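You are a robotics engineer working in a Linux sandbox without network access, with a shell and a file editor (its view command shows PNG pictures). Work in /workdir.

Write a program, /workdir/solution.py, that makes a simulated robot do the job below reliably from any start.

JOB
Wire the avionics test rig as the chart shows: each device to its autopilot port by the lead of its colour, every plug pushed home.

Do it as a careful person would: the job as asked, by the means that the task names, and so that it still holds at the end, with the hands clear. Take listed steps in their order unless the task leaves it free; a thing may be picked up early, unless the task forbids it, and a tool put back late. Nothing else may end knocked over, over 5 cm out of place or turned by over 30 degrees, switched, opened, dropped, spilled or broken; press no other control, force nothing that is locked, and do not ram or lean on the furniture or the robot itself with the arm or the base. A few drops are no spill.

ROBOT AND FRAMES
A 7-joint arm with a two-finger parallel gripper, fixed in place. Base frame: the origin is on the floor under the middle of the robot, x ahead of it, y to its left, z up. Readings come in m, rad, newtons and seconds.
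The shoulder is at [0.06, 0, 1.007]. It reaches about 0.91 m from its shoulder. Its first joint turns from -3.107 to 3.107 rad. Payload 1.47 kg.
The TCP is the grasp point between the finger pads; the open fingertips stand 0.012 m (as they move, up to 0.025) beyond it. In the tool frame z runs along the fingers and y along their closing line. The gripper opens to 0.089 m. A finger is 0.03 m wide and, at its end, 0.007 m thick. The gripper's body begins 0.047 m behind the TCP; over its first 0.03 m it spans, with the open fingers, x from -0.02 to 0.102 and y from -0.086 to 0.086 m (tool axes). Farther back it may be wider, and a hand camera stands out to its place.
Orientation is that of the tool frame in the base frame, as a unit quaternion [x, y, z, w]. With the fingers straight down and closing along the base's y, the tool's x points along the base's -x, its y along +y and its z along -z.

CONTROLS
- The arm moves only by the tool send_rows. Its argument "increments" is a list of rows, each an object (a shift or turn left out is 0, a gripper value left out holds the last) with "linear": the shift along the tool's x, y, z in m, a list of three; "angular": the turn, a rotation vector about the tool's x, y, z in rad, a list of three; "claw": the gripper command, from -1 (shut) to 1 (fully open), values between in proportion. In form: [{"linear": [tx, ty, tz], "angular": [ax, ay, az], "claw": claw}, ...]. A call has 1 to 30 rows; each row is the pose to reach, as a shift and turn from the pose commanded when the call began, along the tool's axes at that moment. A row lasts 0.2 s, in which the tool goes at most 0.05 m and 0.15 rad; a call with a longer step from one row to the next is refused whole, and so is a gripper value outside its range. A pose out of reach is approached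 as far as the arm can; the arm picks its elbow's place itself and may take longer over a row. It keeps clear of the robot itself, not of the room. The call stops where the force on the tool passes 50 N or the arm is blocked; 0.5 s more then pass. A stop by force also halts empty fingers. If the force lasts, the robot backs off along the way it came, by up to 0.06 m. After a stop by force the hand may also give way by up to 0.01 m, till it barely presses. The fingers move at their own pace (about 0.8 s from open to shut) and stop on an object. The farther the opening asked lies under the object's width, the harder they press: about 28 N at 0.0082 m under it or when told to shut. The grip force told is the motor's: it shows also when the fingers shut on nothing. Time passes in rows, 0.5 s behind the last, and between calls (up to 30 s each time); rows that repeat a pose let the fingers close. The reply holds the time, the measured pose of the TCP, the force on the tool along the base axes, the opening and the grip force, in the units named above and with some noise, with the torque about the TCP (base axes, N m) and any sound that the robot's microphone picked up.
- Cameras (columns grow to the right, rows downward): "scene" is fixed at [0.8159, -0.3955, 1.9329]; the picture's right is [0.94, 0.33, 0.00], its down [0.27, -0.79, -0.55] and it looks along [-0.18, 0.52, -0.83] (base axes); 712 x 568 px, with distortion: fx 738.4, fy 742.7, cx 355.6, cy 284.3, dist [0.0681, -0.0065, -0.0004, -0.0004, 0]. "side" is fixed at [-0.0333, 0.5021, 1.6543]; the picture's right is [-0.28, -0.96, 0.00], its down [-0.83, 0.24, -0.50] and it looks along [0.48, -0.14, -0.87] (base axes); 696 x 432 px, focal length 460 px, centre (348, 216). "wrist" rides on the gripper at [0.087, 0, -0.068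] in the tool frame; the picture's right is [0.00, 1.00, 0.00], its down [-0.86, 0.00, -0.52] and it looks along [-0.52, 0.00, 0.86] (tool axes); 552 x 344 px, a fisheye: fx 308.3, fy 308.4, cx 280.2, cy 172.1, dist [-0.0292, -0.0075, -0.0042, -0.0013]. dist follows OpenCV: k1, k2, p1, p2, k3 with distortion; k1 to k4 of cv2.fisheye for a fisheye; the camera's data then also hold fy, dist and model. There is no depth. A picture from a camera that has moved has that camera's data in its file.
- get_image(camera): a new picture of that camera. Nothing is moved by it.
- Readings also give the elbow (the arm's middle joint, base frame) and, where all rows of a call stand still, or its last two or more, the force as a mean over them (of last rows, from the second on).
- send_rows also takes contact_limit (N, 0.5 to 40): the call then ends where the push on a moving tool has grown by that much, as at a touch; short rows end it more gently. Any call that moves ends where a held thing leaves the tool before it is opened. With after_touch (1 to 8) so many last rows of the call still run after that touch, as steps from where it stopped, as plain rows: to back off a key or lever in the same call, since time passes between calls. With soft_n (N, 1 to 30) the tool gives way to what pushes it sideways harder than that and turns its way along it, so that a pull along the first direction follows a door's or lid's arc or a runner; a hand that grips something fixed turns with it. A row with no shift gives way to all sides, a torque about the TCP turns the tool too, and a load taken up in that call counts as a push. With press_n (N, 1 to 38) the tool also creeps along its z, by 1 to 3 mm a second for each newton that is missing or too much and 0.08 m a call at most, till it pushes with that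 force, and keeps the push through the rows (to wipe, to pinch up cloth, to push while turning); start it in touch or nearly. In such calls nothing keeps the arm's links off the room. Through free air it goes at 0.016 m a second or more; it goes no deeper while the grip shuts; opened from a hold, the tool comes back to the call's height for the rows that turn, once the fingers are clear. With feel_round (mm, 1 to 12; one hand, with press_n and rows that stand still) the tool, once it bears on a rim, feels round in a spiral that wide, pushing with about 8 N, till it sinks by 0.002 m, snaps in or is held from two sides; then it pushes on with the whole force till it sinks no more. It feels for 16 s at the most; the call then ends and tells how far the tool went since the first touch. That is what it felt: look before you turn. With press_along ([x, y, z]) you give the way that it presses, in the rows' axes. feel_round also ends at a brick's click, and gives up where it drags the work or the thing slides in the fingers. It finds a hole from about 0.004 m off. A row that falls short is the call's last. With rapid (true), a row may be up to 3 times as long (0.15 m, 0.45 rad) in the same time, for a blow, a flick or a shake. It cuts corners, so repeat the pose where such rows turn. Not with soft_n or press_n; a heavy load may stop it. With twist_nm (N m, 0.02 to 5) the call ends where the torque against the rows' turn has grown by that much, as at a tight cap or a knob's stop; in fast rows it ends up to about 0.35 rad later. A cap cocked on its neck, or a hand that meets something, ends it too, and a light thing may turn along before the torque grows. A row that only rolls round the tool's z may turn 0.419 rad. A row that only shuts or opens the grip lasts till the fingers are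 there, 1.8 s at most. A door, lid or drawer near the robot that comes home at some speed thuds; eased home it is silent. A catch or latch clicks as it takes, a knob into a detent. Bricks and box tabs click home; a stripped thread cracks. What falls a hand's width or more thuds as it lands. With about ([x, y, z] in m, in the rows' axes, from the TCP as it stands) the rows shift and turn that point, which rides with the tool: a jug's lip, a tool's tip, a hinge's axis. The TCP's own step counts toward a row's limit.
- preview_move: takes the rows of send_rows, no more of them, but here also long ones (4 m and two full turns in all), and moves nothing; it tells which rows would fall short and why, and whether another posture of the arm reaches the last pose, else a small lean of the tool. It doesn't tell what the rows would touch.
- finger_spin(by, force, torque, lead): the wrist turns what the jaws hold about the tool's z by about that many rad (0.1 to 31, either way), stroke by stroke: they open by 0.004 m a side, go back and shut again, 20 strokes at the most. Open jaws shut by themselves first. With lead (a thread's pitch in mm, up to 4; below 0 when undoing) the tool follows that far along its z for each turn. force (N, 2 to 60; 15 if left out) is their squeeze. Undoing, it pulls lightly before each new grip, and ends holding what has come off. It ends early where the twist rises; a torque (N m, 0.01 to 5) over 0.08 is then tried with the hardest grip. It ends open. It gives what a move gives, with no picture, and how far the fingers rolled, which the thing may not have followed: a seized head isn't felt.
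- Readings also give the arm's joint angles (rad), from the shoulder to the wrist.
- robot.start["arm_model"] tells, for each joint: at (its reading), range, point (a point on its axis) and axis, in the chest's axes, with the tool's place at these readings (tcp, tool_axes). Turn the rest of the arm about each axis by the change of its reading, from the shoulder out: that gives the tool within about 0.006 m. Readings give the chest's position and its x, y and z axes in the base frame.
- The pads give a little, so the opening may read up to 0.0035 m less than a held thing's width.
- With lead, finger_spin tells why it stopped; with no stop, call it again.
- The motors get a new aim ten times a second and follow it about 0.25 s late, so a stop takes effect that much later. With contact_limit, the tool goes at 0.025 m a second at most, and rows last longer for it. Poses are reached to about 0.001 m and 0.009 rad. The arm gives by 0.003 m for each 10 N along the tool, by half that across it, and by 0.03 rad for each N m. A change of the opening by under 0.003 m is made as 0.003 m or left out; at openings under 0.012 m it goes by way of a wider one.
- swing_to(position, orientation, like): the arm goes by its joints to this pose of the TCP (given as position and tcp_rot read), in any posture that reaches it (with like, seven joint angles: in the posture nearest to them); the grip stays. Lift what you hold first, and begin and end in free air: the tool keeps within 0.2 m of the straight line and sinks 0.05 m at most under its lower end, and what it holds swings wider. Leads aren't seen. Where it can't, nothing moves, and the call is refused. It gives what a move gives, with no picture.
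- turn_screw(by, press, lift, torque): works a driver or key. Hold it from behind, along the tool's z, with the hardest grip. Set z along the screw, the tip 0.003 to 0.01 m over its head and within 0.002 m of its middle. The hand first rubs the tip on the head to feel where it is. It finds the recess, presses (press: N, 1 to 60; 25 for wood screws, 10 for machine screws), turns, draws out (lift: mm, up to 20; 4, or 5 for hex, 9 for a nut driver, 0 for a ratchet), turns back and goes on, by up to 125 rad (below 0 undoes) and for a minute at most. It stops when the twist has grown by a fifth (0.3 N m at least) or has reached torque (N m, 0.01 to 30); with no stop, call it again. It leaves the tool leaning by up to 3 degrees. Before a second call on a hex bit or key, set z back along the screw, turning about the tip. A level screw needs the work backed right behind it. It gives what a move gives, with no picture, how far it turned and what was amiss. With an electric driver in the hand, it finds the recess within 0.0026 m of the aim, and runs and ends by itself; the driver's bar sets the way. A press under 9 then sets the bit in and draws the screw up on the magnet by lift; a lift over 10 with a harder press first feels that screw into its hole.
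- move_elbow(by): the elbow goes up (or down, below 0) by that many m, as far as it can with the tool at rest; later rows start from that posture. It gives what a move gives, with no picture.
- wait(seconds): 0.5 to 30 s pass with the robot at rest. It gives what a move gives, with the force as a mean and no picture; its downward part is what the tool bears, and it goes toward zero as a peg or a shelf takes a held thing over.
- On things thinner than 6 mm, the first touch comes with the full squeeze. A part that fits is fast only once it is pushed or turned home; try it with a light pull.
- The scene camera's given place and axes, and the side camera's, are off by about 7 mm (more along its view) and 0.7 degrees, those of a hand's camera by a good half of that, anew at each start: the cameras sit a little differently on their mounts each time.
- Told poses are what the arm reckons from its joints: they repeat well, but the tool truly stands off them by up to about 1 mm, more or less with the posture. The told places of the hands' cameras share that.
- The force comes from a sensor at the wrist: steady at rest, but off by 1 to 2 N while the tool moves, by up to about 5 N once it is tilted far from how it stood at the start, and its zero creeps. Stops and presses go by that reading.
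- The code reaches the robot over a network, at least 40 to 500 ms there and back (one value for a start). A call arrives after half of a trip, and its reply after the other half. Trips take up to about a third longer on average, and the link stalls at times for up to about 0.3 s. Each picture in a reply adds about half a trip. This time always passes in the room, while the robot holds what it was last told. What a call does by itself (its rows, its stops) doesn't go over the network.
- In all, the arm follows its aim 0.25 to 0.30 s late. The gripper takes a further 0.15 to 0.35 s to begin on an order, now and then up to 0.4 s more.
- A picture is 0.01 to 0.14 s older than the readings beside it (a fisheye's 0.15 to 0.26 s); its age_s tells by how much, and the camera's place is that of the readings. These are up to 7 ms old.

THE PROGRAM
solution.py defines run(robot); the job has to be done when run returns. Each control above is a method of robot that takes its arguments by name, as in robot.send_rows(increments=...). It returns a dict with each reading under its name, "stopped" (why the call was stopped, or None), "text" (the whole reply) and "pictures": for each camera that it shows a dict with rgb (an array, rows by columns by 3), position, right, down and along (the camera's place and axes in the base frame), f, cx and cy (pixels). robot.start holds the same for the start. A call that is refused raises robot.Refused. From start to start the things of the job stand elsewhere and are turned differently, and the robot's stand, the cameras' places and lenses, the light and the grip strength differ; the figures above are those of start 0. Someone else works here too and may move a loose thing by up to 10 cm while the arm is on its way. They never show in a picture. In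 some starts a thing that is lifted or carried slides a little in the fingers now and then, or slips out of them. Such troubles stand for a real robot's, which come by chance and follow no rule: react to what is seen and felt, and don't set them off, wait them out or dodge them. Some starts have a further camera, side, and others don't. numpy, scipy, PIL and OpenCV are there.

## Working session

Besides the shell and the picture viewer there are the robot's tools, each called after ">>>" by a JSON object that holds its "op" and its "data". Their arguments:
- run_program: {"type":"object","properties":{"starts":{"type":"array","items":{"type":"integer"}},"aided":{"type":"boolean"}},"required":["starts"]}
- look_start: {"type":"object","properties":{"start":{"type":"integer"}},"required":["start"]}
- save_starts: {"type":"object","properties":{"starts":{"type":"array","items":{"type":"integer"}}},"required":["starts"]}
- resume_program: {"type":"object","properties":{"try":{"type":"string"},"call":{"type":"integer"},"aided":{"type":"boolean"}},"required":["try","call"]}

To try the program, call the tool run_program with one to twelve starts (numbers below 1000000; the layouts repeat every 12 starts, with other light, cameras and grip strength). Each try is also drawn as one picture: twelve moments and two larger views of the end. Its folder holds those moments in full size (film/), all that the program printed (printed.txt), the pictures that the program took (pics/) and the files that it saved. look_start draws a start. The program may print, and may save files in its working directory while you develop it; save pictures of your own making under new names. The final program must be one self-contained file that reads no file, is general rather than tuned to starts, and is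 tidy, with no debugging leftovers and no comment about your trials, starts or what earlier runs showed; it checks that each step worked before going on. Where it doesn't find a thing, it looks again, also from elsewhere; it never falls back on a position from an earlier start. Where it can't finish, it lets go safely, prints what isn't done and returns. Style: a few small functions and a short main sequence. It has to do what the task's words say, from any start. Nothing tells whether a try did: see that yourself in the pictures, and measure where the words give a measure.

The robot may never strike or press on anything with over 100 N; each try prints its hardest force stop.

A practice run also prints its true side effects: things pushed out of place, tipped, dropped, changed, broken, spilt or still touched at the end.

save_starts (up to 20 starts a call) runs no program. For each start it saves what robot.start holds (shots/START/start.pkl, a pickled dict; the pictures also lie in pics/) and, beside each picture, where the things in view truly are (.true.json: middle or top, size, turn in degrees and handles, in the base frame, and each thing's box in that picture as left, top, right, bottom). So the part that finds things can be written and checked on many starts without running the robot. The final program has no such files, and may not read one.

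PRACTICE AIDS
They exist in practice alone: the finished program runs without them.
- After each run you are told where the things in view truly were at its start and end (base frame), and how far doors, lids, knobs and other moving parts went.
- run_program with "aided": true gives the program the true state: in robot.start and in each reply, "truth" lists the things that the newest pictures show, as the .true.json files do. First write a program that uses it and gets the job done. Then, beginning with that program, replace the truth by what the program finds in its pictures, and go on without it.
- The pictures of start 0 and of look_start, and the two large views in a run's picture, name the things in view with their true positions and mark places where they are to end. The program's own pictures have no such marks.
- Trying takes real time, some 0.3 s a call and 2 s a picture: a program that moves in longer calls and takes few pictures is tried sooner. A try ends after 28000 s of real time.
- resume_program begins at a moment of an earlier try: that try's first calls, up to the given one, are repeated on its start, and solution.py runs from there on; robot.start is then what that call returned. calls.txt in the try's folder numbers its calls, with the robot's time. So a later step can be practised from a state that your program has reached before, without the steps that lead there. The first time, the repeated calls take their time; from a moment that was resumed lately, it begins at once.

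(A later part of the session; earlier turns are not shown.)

View /workdir/tmp/a.png

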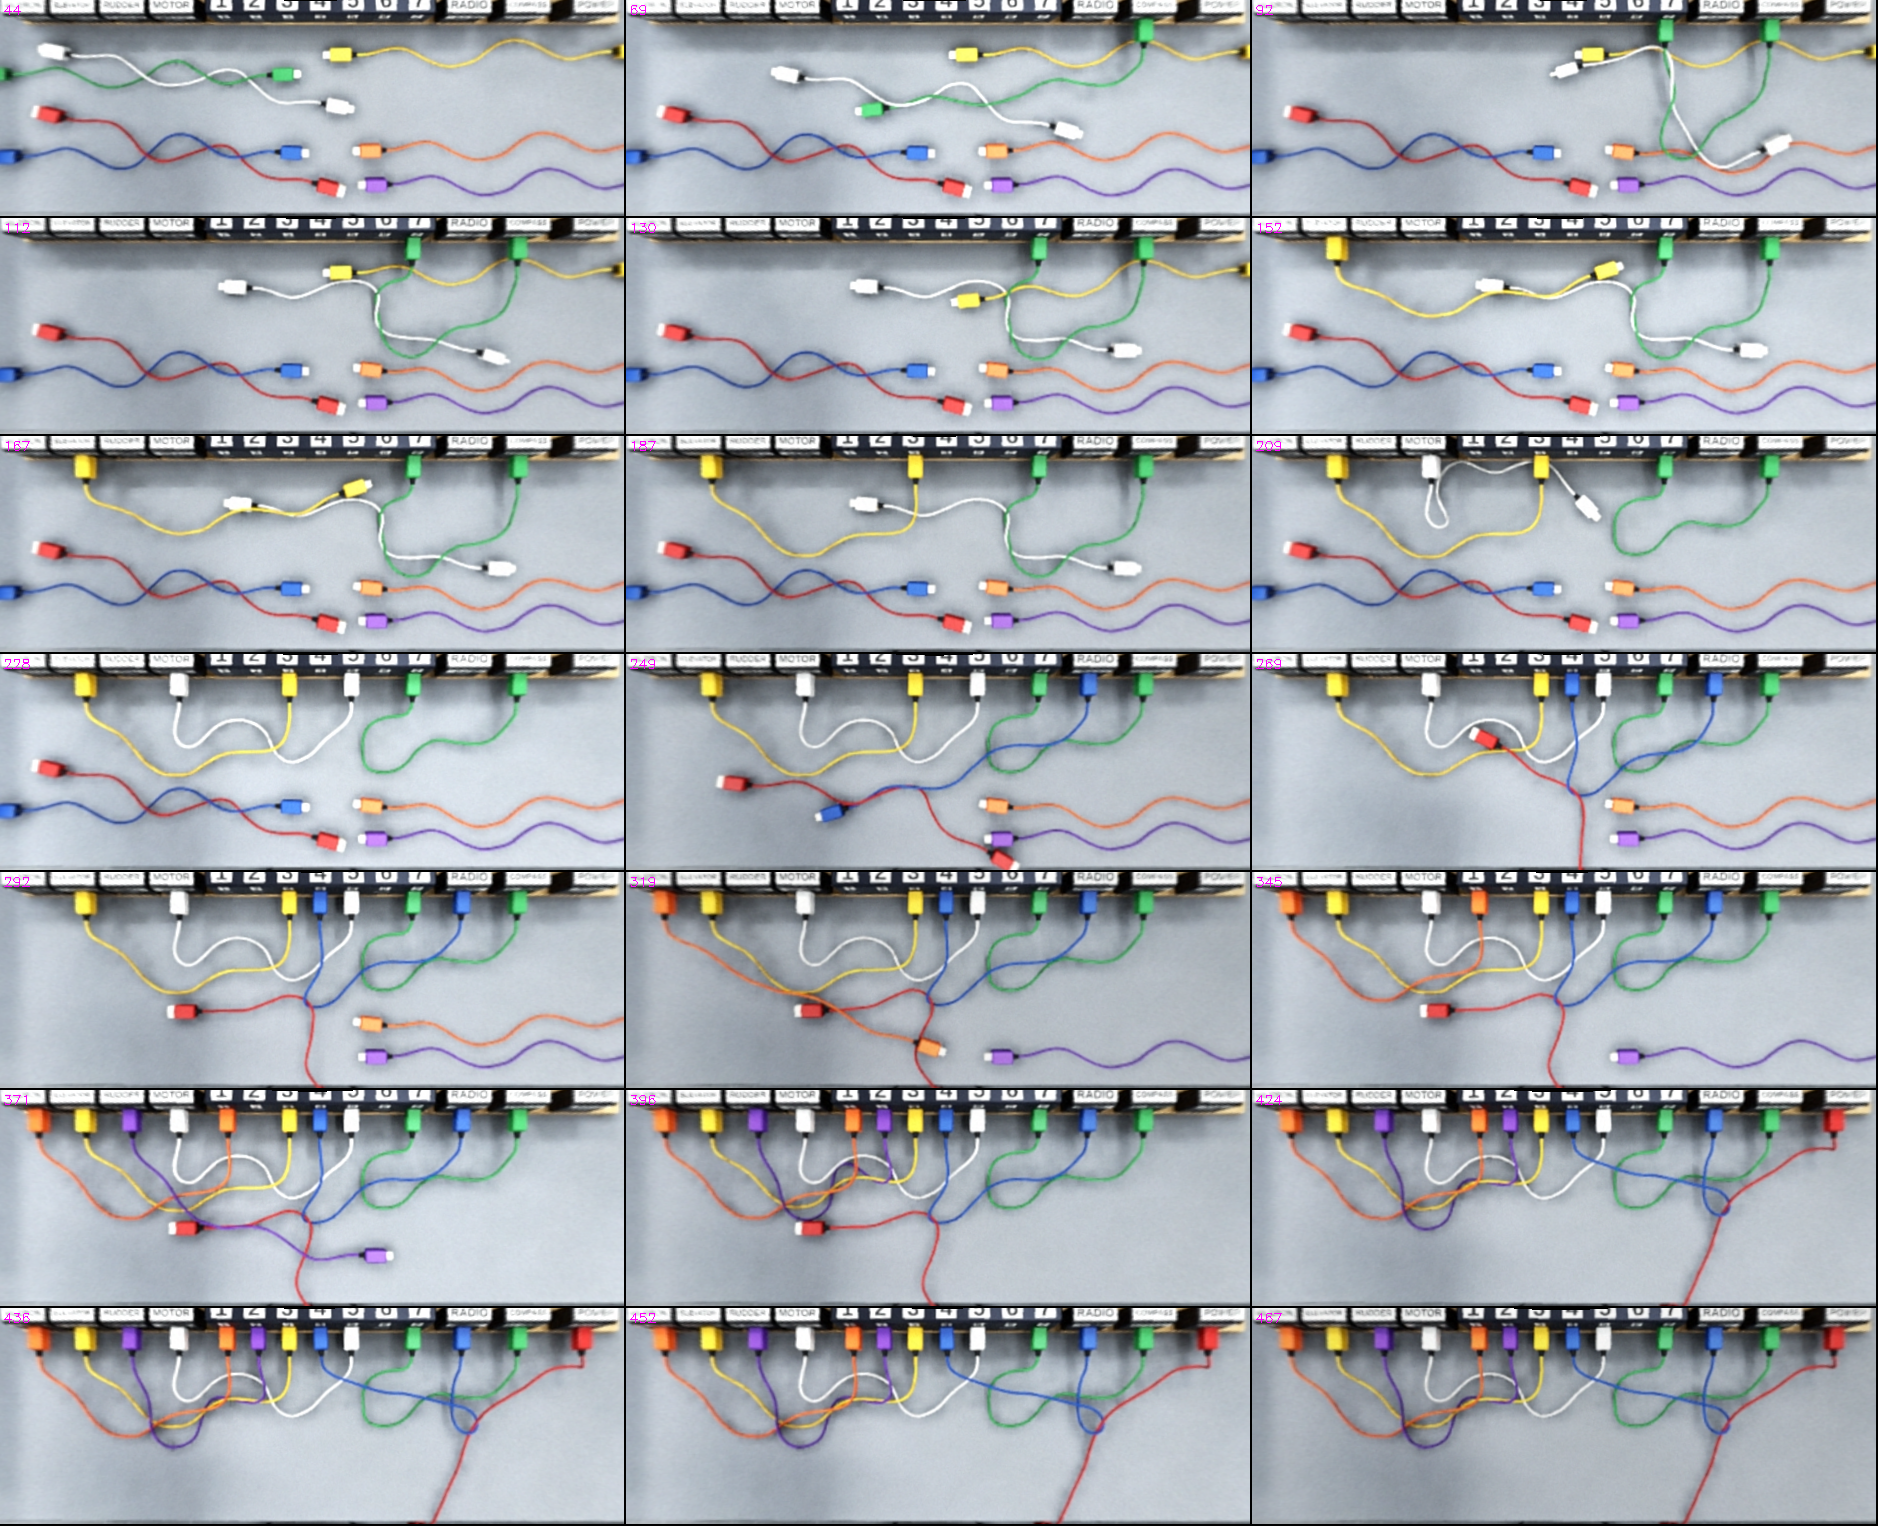

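```bash
cd /workdir; ls; ls dev; cp dev/sol.py dev/sol_v8.py; wc dev/sol.py; cat dev/sol.py | sed -n 1,420p
```

```text
dev
pics
runs
shots
solution.py
start0
tmp
base.py
brief.py
calls.py
core0.py
cross.py
e1.py
e2.py
e3.py
e4.py
e5.py
e6.py
first.py
hf.py
hook.py
hp.py
ins.py
land.py
mkhand.py
mkhand2.py
mkres.py
mock.py
mont.py
order.py
pv.py
show.py
sol.py
sol_v2.py
sol_v3.py
sol_v4.py
sol_v5.py
sol_v5b.py
sol_v6.py
sol_v7.py
sv.py
t1.py
t10.py
t11.py
t12.py
t13.py
t14.py
t15.py
t16.py
t17.py
t18.py
t19.py
t2.py
t20.py
t21.py
t22.py
t23.py
t24.py
t25.py
t26.py
t3.py
t30.py
t31.py
t4.py
t40.py
t41.py
t42.py
t5.py
t6.py
t7.py
t8.py
t9.py
vis0.py
wide.py
x_drag.py
x_go.py
x_kink.py
x_roll.py
  864  5726 43612 dev/sol.py
"""Wires the avionics test rig: each device to its autopilot port by the lead of its colour.

All planning is in the rig's frame: the origin is on the table under the mouth of port 4, x points
into the rig, y to the left and z up. A hand pose is (x, y, z, yaw, tilt); yaw is the way a held
plug points, and the fingers are tilted that way.
"""
from collections import namedtuple
from contextlib import suppress
from functools import lru_cache

import cv2
import numpy as np
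from numpy.lib.stride_tricks import sliding_window_view
from scipy.ndimage import gaussian_filter1d
from scipy.optimize import differential_evolution, least_squares
from scipy.spatial.transform import Rotation

DEG = np.pi / 180
CHART = {"orange": ("AILERON", "1"), "yellow": ("ELEVATOR", "3"), "purple": ("RUDDER", "2"),
         "white": ("MOTOR", "5"), "blue": ("RADIO", "4"), "green": ("COMPASS", "7"), "red": ("POWER", "6")}
HUES = {"red": 358, "orange": 24, "yellow": 54, "green": 138, "blue": 215, "purple": 275}

# The rig, the leads and the fingers, in m.
DEVICES = {"AILERON": 0.33, "ELEVATOR": 0.275, "RUDDER": 0.22, "MOTOR": 0.165,
           "RADIO": -0.165, "COMPASS": -0.23, "POWER": -0.305}
PORTS = {str(n): 0.036 * (4 - n) for n in range(1, 8)}
SOCKETS = {**DEVICES, **PORTS}
LABELS = [((0.0125, y, 0.0503), (0.0083, 0.024)) for y in DEVICES.values()] + \
         [((0.0168, y, 0.0553), (0.0115, 0.0115)) for y in PORTS.values()]
RIG_BOXES = [((-0.005, -0.385, 0), (0.2, 0.385, 0.009)), ((-0.001, -0.335, 0), (0.2, 0.36, 0.057))]
TABLE_HEIGHT, HOLE_HEIGHT, WORK_DEPTH = 0.73, 0.031, 0.235
HALF_LENGTH, HALF_WIDTH, PLUG_AXIS, TIP_LENGTH = 0.013, 0.008, 0.0065, 0.009
FINGER_LENGTH, FINGER_HALF_WIDTH, FULL_OPENING = 0.025, 0.015, 0.0889
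FLAT_WIDTH = HALF_WIDTH + PLUG_AXIS
NOSE, LEAD_LENGTH, CARRY_HEIGHT, REACH = HALF_LENGTH + TIP_LENGTH, 0.36, 0.052, 0.635
LOOK_TILT, FORWARD, UP = 15 * DEG, np.array([1, 0, 0, 0, 0]), np.array([0, 0, 1, 0, 0])
SIGHTINGS = [(-0.07, 0, 0.26, 0, 15), (-0.07, 0, 0.2, -25, 15), (-0.07, 0.22, 0.12, 0, 10), (-0.04, 0.1, 0.11, -90, 15),
             (-0.08, 0, 0.11, 0, 35), (-0.04, -0.1, 0.11, 90, 15), (-0.07, -0.2, 0.11, 0, 15)]
CELL, YAWS = 0.001, np.arange(-180, 180, 3) * DEG

Plug = namedtuple("Plug", "colour x y yaw score")
Grip = namedtuple("Grip", "plug pose")
Move = namedtuple("Move", "plug socket other aside")
Way = namedtuple("Way", "by_ends off")
PLUGGING_WAYS = [Way(False, 0), Way(False, -6)]
SHIFTING_WAYS = [Way(False, off) for off in (-13, 12, 18, 25)] + [Way(True, off) for off in range(-15, 16, 3)]


class Failed(Exception):
    """A step did not work."""


class Caught(Failed):
    """A lead did not come along; its plug is best shifted before the next try."""


class NoseUp(Failed):
    """A plug pointed too far upward in the fingers; it is best taken with more tilt."""


def heading(yaw):
    return np.array([np.cos(yaw), np.sin(yaw), 0.0])


def spin(yaw):
    return Rotation.from_euler("z", yaw).as_matrix()


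def wrap(angle):
    return (angle + np.pi) % (2 * np.pi) - np.pi


def grid(xs, ys, z):
    return np.stack(np.broadcast_arrays(xs[:, None], ys[None, :], z), -1)


STENCIL = grid(np.arange(-30, 31) * CELL, np.arange(-30, 31) * CELL, 0)


# ---------------------------------------------------------------- seeing

class View:
    """A picture with its camera placed in the rig's frame (x, y, z, yaw in the base frame)."""

    def __init__(self, picture, frame, mount=np.zeros(6)):
        self.picture = picture
        axes = Rotation.from_matrix(np.column_stack([picture[k] for k in ("right", "down", "along")]))
        self.place = spin(-frame[3]) @ (picture["position"] + axes.apply(mount[:3]) - frame[:3])
        self.axes = spin(-frame[3]) @ (axes * Rotation.from_rotvec(mount[3:])).as_matrix()

    def project(self, points):
        p, q = self.picture, (np.asarray(points) - self.place) @ self.axes
        k = p.get("dist", np.zeros(5))
        off = np.hypot(q[..., 0], q[..., 1]) + 1e-12
        angle = np.minimum(np.arctan2(off, q[..., 2]), 1.3)
        if p.get("model") == "fisheye":
            radius = angle * np.polyval([k[3], k[2], k[1], k[0], 1], angle ** 2)
        else:
            r = np.tan(np.minimum(angle, 1.0))
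            radius = r * np.polyval([k[4], k[1], k[0], 1], r ** 2)
        return q[..., :2] * (radius / off)[..., None] * (p["f"], p.get("fy", p["f"])) + (p["cx"], p["cy"])

    def sample(self, points):
        """The colours at a grid of points, and which of the points are in the picture."""
        rgb, uv = self.picture["rgb"], self.project(points).astype(np.float32)
        inside = ((uv > 1) & (uv < np.array(rgb.shape[1::-1]) - 2)).all(-1)
        return cv2.remap(rgb.astype(np.float32), uv[..., 0], uv[..., 1], cv2.INTER_LINEAR), inside

    def hidden(self, points, boxes):
        """Which points lie in or behind one of the boxes."""
        hit, ray = np.zeros(points.shape[:-1], bool), points - self.place + 1e-9
        for box in boxes:
            a, b = ((np.array(corner) - self.place) / ray for corner in box)
            hit |= np.minimum(a, b).max(-1) < np.minimum(np.maximum(a, b).min(-1), 1)
        return hit


def label_pattern(step):
    """Weights for the row of white labels on their dark boxes, and the part of the pattern that counts."""
    fine = grid(np.arange(-0.009, 0.045, CELL), np.arange(-0.345, 0.366, CELL), 0)
    white, known = np.zeros(fine.shape[:2]), abs(fine[..., 1]) < 0.13
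    for centre, half in LABELS:
        gap = abs(fine[..., :2] - centre[:2]) - half
        white[gap.max(-1) < 0] = 1
        known |= (gap[..., 1] < 0.005) & (fine[..., 0] < 0.026)
    return [cv2.resize(np.float32(a), None, fx=CELL / step, fy=CELL / step, interpolation=cv2.INTER_AREA)
            for a in ((white - white[known].mean()) * known, known)]


def match_rig(picture, frame, yaws, xs, ys, step):
    """Searches for the row of labels; gives the likely frames of the rig with their scores, the best first."""
    (pattern, known), view, matches = label_pattern(step), View(picture, frame), []
    for yaw in yaws:
        points = grid(np.arange(*xs, step), np.arange(*ys, step), 0.052) @ spin(yaw).T
        spots = cv2.morphologyEx(view.sample(points)[0].min(2), cv2.MORPH_TOPHAT, np.ones((1, int(0.066 / step))))
        mean, square = (cv2.matchTemplate(a, known, cv2.TM_CCORR) / known.sum() for a in (spots, spots ** 2))
        score = cv2.matchTemplate(spots, pattern, cv2.TM_CCORR) / np.sqrt(
            (square - mean ** 2 + 200) * known.sum() * (pattern ** 2).sum())
        for _ in range(3):
            i, j = np.unravel_index(score.argmax(), score.shape)
            origin = points[i, j] + spin(yaw) @ (0.008, 0.344, -0.052)
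            matches.append((score[i, j], np.r_[frame[:3] + spin(frame[3]) @ origin, frame[3] + yaw]))
            cv2.circle(score, (int(j), int(i)), int(0.08 / step), 0, -1)
    kept = []
    for score, found in sorted(matches, key=lambda match: -match[0]):
        if all(np.linalg.norm(found - other) > 0.08 for _, other in kept):
            kept.append((score, found))
    return kept


def find_label(view, centre, half, slack, step=0.0002):
    """The pixel of a label's middle, from its four edges; None where it is not plainly seen."""
    spans = [np.arange(-h - slack - 0.002, h + slack + 0.002, step) for h in half]
    rgb, inside = view.sample(grid(*spans, 0) + centre)
    ray = view.place - centre
    if not inside.all() or ray[2] / (ray @ ray) < 2.5:
        return None
    found, shifts = np.array(centre), np.arange(-slack, slack, 0.00005)
    for axis in (0, 1):
        band = np.compress(abs(spans[1 - axis]) < 0.8 * half[1 - axis], rgb.min(2), 1 - axis)
        profile = np.percentile(band, 80, 1 - axis)
        slope = gaussian_filter1d(profile / profile.max(), 3, order=1) / step
        rise, fall = (side * np.interp(shifts - side * half[axis], spans[axis], slope) for side in (1, -1))
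        best = np.argmax(rise + fall)
        if min(rise[best], fall[best]) < 100 or best in (0, len(shifts) - 1):
            return None
        found[axis] += shifts[best]
    return view.project(found)


def fit_rig(pictures, frame, mount, spread, slack):
    """Refines the rig's frame and the camera's mount, within their spread, so that the labels fit."""
    start = state = np.r_[frame, mount]
    for slack in (slack, 0.002):
        seen = []
        for picture in pictures:
            view = View(picture, state[:4], state[4:])
            pairs = [(centre, find_label(view, centre, half, slack)) for centre, half in LABELS]
            pairs = [pair for pair in pairs if pair[1] is not None]
            if pairs:
                seen.append((picture, *map(np.array, zip(*pairs))))
        if len(seen) < len(pictures):
            raise Failed("the rig's labels are not where they were")

        def misfit(change):
            s = start + change * spread
            errors = [View(picture, s[:4], s[4:]).project(centres) - pixels for picture, centres, pixels in seen]
            return np.r_[np.concatenate(errors).ravel() / 0.4, change]

        state = start + least_squares(misfit, (state - start) / spread, loss="soft_l1").x * spread
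    return state[:4], state[4:]


def colour_maps(view, points, boxes):
    """For a grid of points: how much each looks like each lead's colour, and like black."""
    rgb, seen = view.sample(points)
    seen &= ~view.hidden(points, boxes)
    table = np.percentile(rgb[seen & (points[..., 0] > -WORK_DEPTH)], 60, axis=0).astype(np.float32)
    hue, saturation, value = cv2.split(cv2.cvtColor(rgb / table, cv2.COLOR_RGB2HSV))
    vivid = np.clip((saturation - 0.2) / 0.2, 0, 1) * (value > 0.4) * seen
    nearest = np.argmin([abs(wrap((hue - h) * DEG)) for h in HUES.values()], 0)
    maps = {colour: vivid * (nearest == n) for n, colour in enumerate(HUES)}
    grey = np.where(seen & (value > 0.7) & (saturation < 0.2), 100 * (rgb / table).min(2), 100)
    ground = cv2.medianBlur(np.uint8(grey.clip(0, 255)), 61).astype(np.float32)
    headroom = np.clip(0.7 * (25500 / table.max() - ground), 4, 25)
    maps["white"] = np.clip((grey - ground) / headroom, 0, 1) * (grey != 100) * (value > 0.9)
    maps["black"] = np.clip((0.65 - value) / 0.35, 0, 1) * seen
    return maps


def patch(points, x, y, yaw, along, across):
    """How much of each grid cell lies in a rectangle, given by its spans along and across a heading."""
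    u, v, _ = np.moveaxis((points - (x, y, 0)) @ spin(yaw), -1, 0)
    margin = np.minimum(np.minimum(u - along[0], along[1] - u), np.minimum(v - across[0], across[1] - v))
    return np.clip(margin / CELL + 0.5, 0, 1)


@lru_cache(None)
def plug_patterns(colour):
    """For each yaw, weights for the maps of the colour, white and black: a plug's body, pale tip and strain relief."""
    length, width, patterns = HALF_LENGTH, HALF_WIDTH, []
    for yaw in YAWS:
        body, around, tip, relief = (patch(STENCIL, 0, 0, yaw, along, (-side, side)) for along, side in (
            ((-length, length), width), ((-length - 0.005, length + 0.005), width + 0.005),
            ((length, length + TIP_LENGTH), 0.005), ((-length - 0.006, -length), 0.003)))
        around = (around - body) * (1 - tip * (colour == "white"))
        body, around, tip, relief = (a / a.sum() for a in (body, around, tip, relief))
        patterns.append(np.stack([body - 0.8 * around, 0.25 * tip, 0.4 * (relief - tip)]).ravel())
    return np.float32(patterns)


def find_plugs(maps, points, colour):
    """The plugs of one colour in the maps, the plainest first."""
    layers = np.pad(np.float32([maps[colour], maps["white"], maps["black"]]), ((0, 0), (38, 38), (38, 38)))
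    mass, plugs = cv2.GaussianBlur(np.float32(maps[colour]), (0, 0), 5), []
    while mass.max() > 0.35 and len(plugs) < 25:
        i, j = np.unravel_index(mass.argmax(), mass.shape)
        windows = sliding_window_view(layers[:, i:i + 77, j:j + 77], (3, 61, 61)).reshape(17 * 17, -1)
        scores = plug_patterns(colour) @ windows.T
        n, di, dj = np.unravel_index(scores.argmax(), (len(YAWS), 17, 17))
        x, y = points[i, j, :2] + (np.array([di, dj]) - 8) * CELL
        plugs.append(Plug(colour, x, y, YAWS[n], scores.max()))
        cv2.circle(mass, (int(j), int(i)), 20, 0, -1)
    return distinct(plugs)


def distinct(plugs):
    """The plain ones of the plugs, each only once."""
    kept = []
    for plug in sorted(plugs, key=lambda p: -p.score):
        new = all(k.colour != plug.colour or apart(k, plug) > 0.02 for k in kept)
        if new and plug.score > 0.8 and plug.x > -WORK_DEPTH - 0.015:
            kept.append(plug)
    return kept


def apart(a, b):
    return np.hypot(a.x - b.x, a.y - b.y)


def plug_edges(colour):
    """For each edge of a plug seen from the front: points just outside it, just inside it, and amid its part."""
    side, top = (7.3, 3.1) if colour == "red" else (4.77, 1.7)
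    tip, body = (17, 0, top), (-4, 0, 6.5)
    edges = [((u, -v, w), (u, v, w), (out, 0, 0), part) for u, v, w, out, part in (
        (22.4, 3, top, 1, tip), (22.4, 3, -top, 1, tip), (13, 3, top, -1, tip), (-11.7, 5.5, 6.5, -1, body),
        (-21.7, 1, 1, -1, (-19.5, 0, 1)))]
    edges += [((u, out * v, w), (u + 4.5, out * v, w), (0, out, 0), part) for out in (1, -1)
              for u, v, w, part in ((16.5, side, top, tip), (7, 8.1, 5, body))]
    return np.array([[np.linspace(a, b, 5) + 0.4 * np.array(out), np.linspace(a, b, 5) - 0.4 * np.array(out), [part] * 5]
                     for a, b, out, part in edges]) / 1000


def find_held_plug(view, colour, expected):
    """The middle and the upward pitch of the plug in the fingers, from its edges; in doubt, it is held level."""
    edges = plug_edges(colour)

    def misfit(guesses):
        turns = Rotation.from_euler("y", -guesses[3:].T).as_matrix()
        points = np.einsum("nij,kj->nki", turns, edges.reshape(-1, 3)) + (expected + guesses[:3].T)[:, None]
        rgb = view.sample(points)[0].reshape(-1, *edges.shape)
        outside, inside = np.moveaxis(np.linalg.norm(rgb[:, :, :2] - rgb[:, :, 2:], axis=-1).mean(-1), -1, 0)
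        contrast = np.log(20 + (outside - inside).clip(0))
        level = 1 / (1 + (guesses[2] / 0.0012) ** 2 + (guesses[3] / (1.5 * DEG)) ** 2)
        return -level - contrast[:, :2].max(1) - contrast[:, 2:].sum(1)

    bounds = [(-0.01, 0.01), (-0.003, 0.003), (-0.012, 0.018), (-20 * DEG, 30 * DEG)]
    best = differential_evolution(misfit, bounds, strategy="randtobest1bin", maxiter=70, popsize=80, tol=0, seed=0,
                                  polish=False, updating="deferred", vectorized=True).x
    return expected + best[:3], best[3]


def filled_sockets(view):
    """The sockets at whose mouth a plug of the right colour is seen."""
    points = grid(np.arange(-0.12, 0, CELL), np.arange(-0.35, 0.37, CELL), HOLE_HEIGHT + 0.006)
    maps = colour_maps(view, points, [])
    return {socket for colour, pair in CHART.items() for socket in pair if np.average(
        maps[colour], weights=patch(points, 0, SOCKETS[socket], 0, (-0.016, -0.004), (-0.005, 0.005))) > 0.5}


class Table:
    """What one picture shows of the table: a map of each colour, and the loose plugs."""

    def __init__(self, view, xs, ys, seated):
        self.seated, self.points = set(seated), grid(np.arange(*xs, CELL), np.arange(*ys, CELL), PLUG_AXIS)
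        sockets = [((-0.036, SOCKETS[s] - 0.011, 0.022), (0, SOCKETS[s] + 0.011, 0.039)) for s in seated]
        self.maps = colour_maps(view, self.points, RIG_BOXES + sockets)
        self.plugs = [plug for colour in CHART if not self.seated.issuperset(CHART[colour])
                      for plug in find_plugs(self.maps, self.points, colour)]

    def cells(self, points):
        index = np.rint((points[..., :2] - self.points[0, 0, :2]) / CELL).astype(int)
        return tuple(np.moveaxis(index.clip(0, np.array(self.points.shape[:2]) - 1), -1, 0))

    def clutter(self, plug, points):
        """What is at these points besides the plug's own lead: tall things, low things, hanging cords, any cords."""
        x, y, cells = points[..., 0], points[..., 1], self.cells(points)
        low, tall = ((x > box[0][0]) & (y > box[0][1]) & (y < box[1][1]) for box in RIG_BOXES)
        for socket in self.seated:
            tall |= (x > -0.028) & (abs(y - SOCKETS[socket]) < HALF_WIDTH)
        for other in self.plugs:
            if other.colour != plug.colour or apart(other, plug) > 0.015:
                low |= patch(points, other.x, other.y, other.yaw, (-0.018, 0.023), (-HALF_WIDTH, HALF_WIDTH)) > 0
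        cords = {colour: self.maps[colour][cells] > 0.6 for colour in CHART if colour != plug.colour}
        if "white" in cords:
            cords["white"] &= patch(points, plug.x, plug.y, plug.yaw, (0.009, 0.027), (-0.01, 0.01)) == 0
        hanging = [cord & (x > -0.085) for colour, cord in cords.items() if self.seated.intersection(CHART[colour])]
        return tall, low, np.any(hanging + [np.zeros_like(low)], 0), np.any(list(cords.values()), 0)

    def crowding(self, plug, yaw, doubt):
        """For each point, how crowded the plug would be if it lay about there at this yaw."""
        tall, low, hanging, cords = self.clutter(plug, self.points)
        barred = cv2.dilate(np.uint8(tall), np.ones((41, 41))) | (self.points[..., 0] < -WORK_DEPTH)
        room, bed = (patch(STENCIL, 0, 0, yaw, (-0.026, 0.024), (-side, side)) for side in (0.024, 0.011))
        things = np.maximum(0.4 * barred, low | hanging)
        cost = cv2.filter2D(things, -1, room) + cv2.filter2D(0.5 * cords, -1, bed)
        return cv2.GaussianBlur(cost, (0, 0), doubt / CELL)

    def free_place(self, plug, x, y, yaw):
        """A free place for the plug near a point, which does not stretch a lead that is plugged in."""
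        xs, ys = self.points[..., 0], self.points[..., 1]
        cost = self.crowding(plug, yaw, 0.005) + 400 * np.hypot(xs - x, ys - y)
        for socket in self.seated.intersection(CHART.get(plug.colour, ())):
            cost += 1e4 * (np.hypot(xs, ys - SOCKETS[socket]) - max(0.29, np.hypot(x, y - SOCKETS[socket]))).clip(0)
        return self.points[np.unravel_index(cost.argmin(), cost.shape)][:2]


# ---------------------------------------------------------------- moving

class Hand:
    """Moves the tool through poses given in the rig's frame."""

    def __init__(self, robot):
        self.robot, self.frame, self.mount, self.floor = robot, None, np.zeros(6), 0
        self.shoulder = np.array(robot.start["chest position"]) + (0.06, 0, 0)
        self.sounds, self.snapped, self.pops = "", set(), 0
        self.read(robot.start)

    def read(self, reply, goal=None):
        """Takes in a reply, and keeps track of the pose that the arm was last told, which its rows start from."""
        self.reply, self.opening, stopped = reply, reply["gripper_width"], reply.get("stopped")
        position, turn = self.aim = np.array(reply["position"]), Rotation.from_quat(reply["tcp_rot"])
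        self.sounds += str(reply.get("heard"))
        self.pops += str(reply.get("heard")).count("pop")
        if goal and not stopped:
            shift, twist = position - goal[0], (goal[1].inv() * turn).as_rotvec()
            if "out of reach" in reply["text"] and np.linalg.norm(shift) > 0.005:
                raise Failed("a pose is out of the arm's reach")
            if np.linalg.norm(shift) < 0.0015 and np.linalg.norm(twist) < 0.015:
                self.aim = goal[0] + 0.3 * shift, goal[1] * Rotation.from_rotvec(0.3 * twist)
        return stopped

    def to_base(self, pose):
        return (self.frame[:3] + spin(self.frame[3]) @ pose[:3],
                Rotation.from_euler("ZXY", [self.frame[3] + pose[3], np.pi, pose[4]]))

    def bearing(self, pose):
        x, y, _ = self.to_base(pose)[0] - self.shoulder
        return np.arctan2(y, x)

    def unwound(self, pose):
        """The same pose, with its yaw inside the range of the wrist."""
        ahead = self.bearing(pose) - self.frame[3]
        return np.r_[pose[:3], ahead + wrap(pose[3] - ahead), pose[4]]

    @property
    def pose(self):
        x, y, z = (spin(-self.frame[3]) @ Rotation.from_quat(self.reply["tcp_rot"]).as_matrix()).T
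        place = spin(-self.frame[3]) @ (self.reply["position"] - self.frame[:3])
        return self.unwound(np.r_[place, np.arctan2(y[0], -y[1]), np.arctan2(x[2], -z[2])])

    def stretch(self, pose):
        """How far the wrist's centre would be from the shoulder; the arm gives 0.649 m."""
        position, turn = self.to_base(pose)
        along = turn.apply((0, 0, 1))
        arm = position - 0.247 * along - self.shoulder
        return np.hypot(arm @ along, np.linalg.norm(np.cross(arm, along)) - 0.076)

    def swing(self, *pose):
        """Goes to a pose in free air, with the elbow up."""
        position, turn = self.to_base(pose)
        bearing = self.bearing(pose)
        like = [bearing, 0.1, 0, 2.1, 0, 0.8, wrap(bearing - self.frame[3] - pose[3])]
        self.read(self.robot.swing_to(position=position.tolist(), orientation=turn.as_quat().tolist(), like=like))

    def go(self, *poses, opening=None, step=0.04, rest=0, **limits):
        """Goes straight from pose to pose; tells whether a touch stopped it on the way."""
        path = [self.pose]
        for pose in map(self.unwound, poses):
            gap = pose - path[-1]
            count = int(max(np.linalg.norm(gap[:3]) / step, np.linalg.norm(gap[3:]) / 0.12)) + 1
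            path += list(np.linspace(path[-1], pose, count + 1)[1:])
        path = [self.to_base(pose) for pose in path[1:] + path[-1:] * rest]
        claw = {} if opening is None else {"claw": 2 * opening / FULL_OPENING - 1}
        while path:
            part, back = path[:30], self.aim[1].inv()
            rows = [{"linear": back.apply(position - self.aim[0]).tolist(),
                     "angular": (back * turn).as_rotvec().tolist(), **claw} for position, turn in part]
            stopped = self.read(self.robot.send_rows(increments=rows, **limits), part[-1])
            if not stopped:
```

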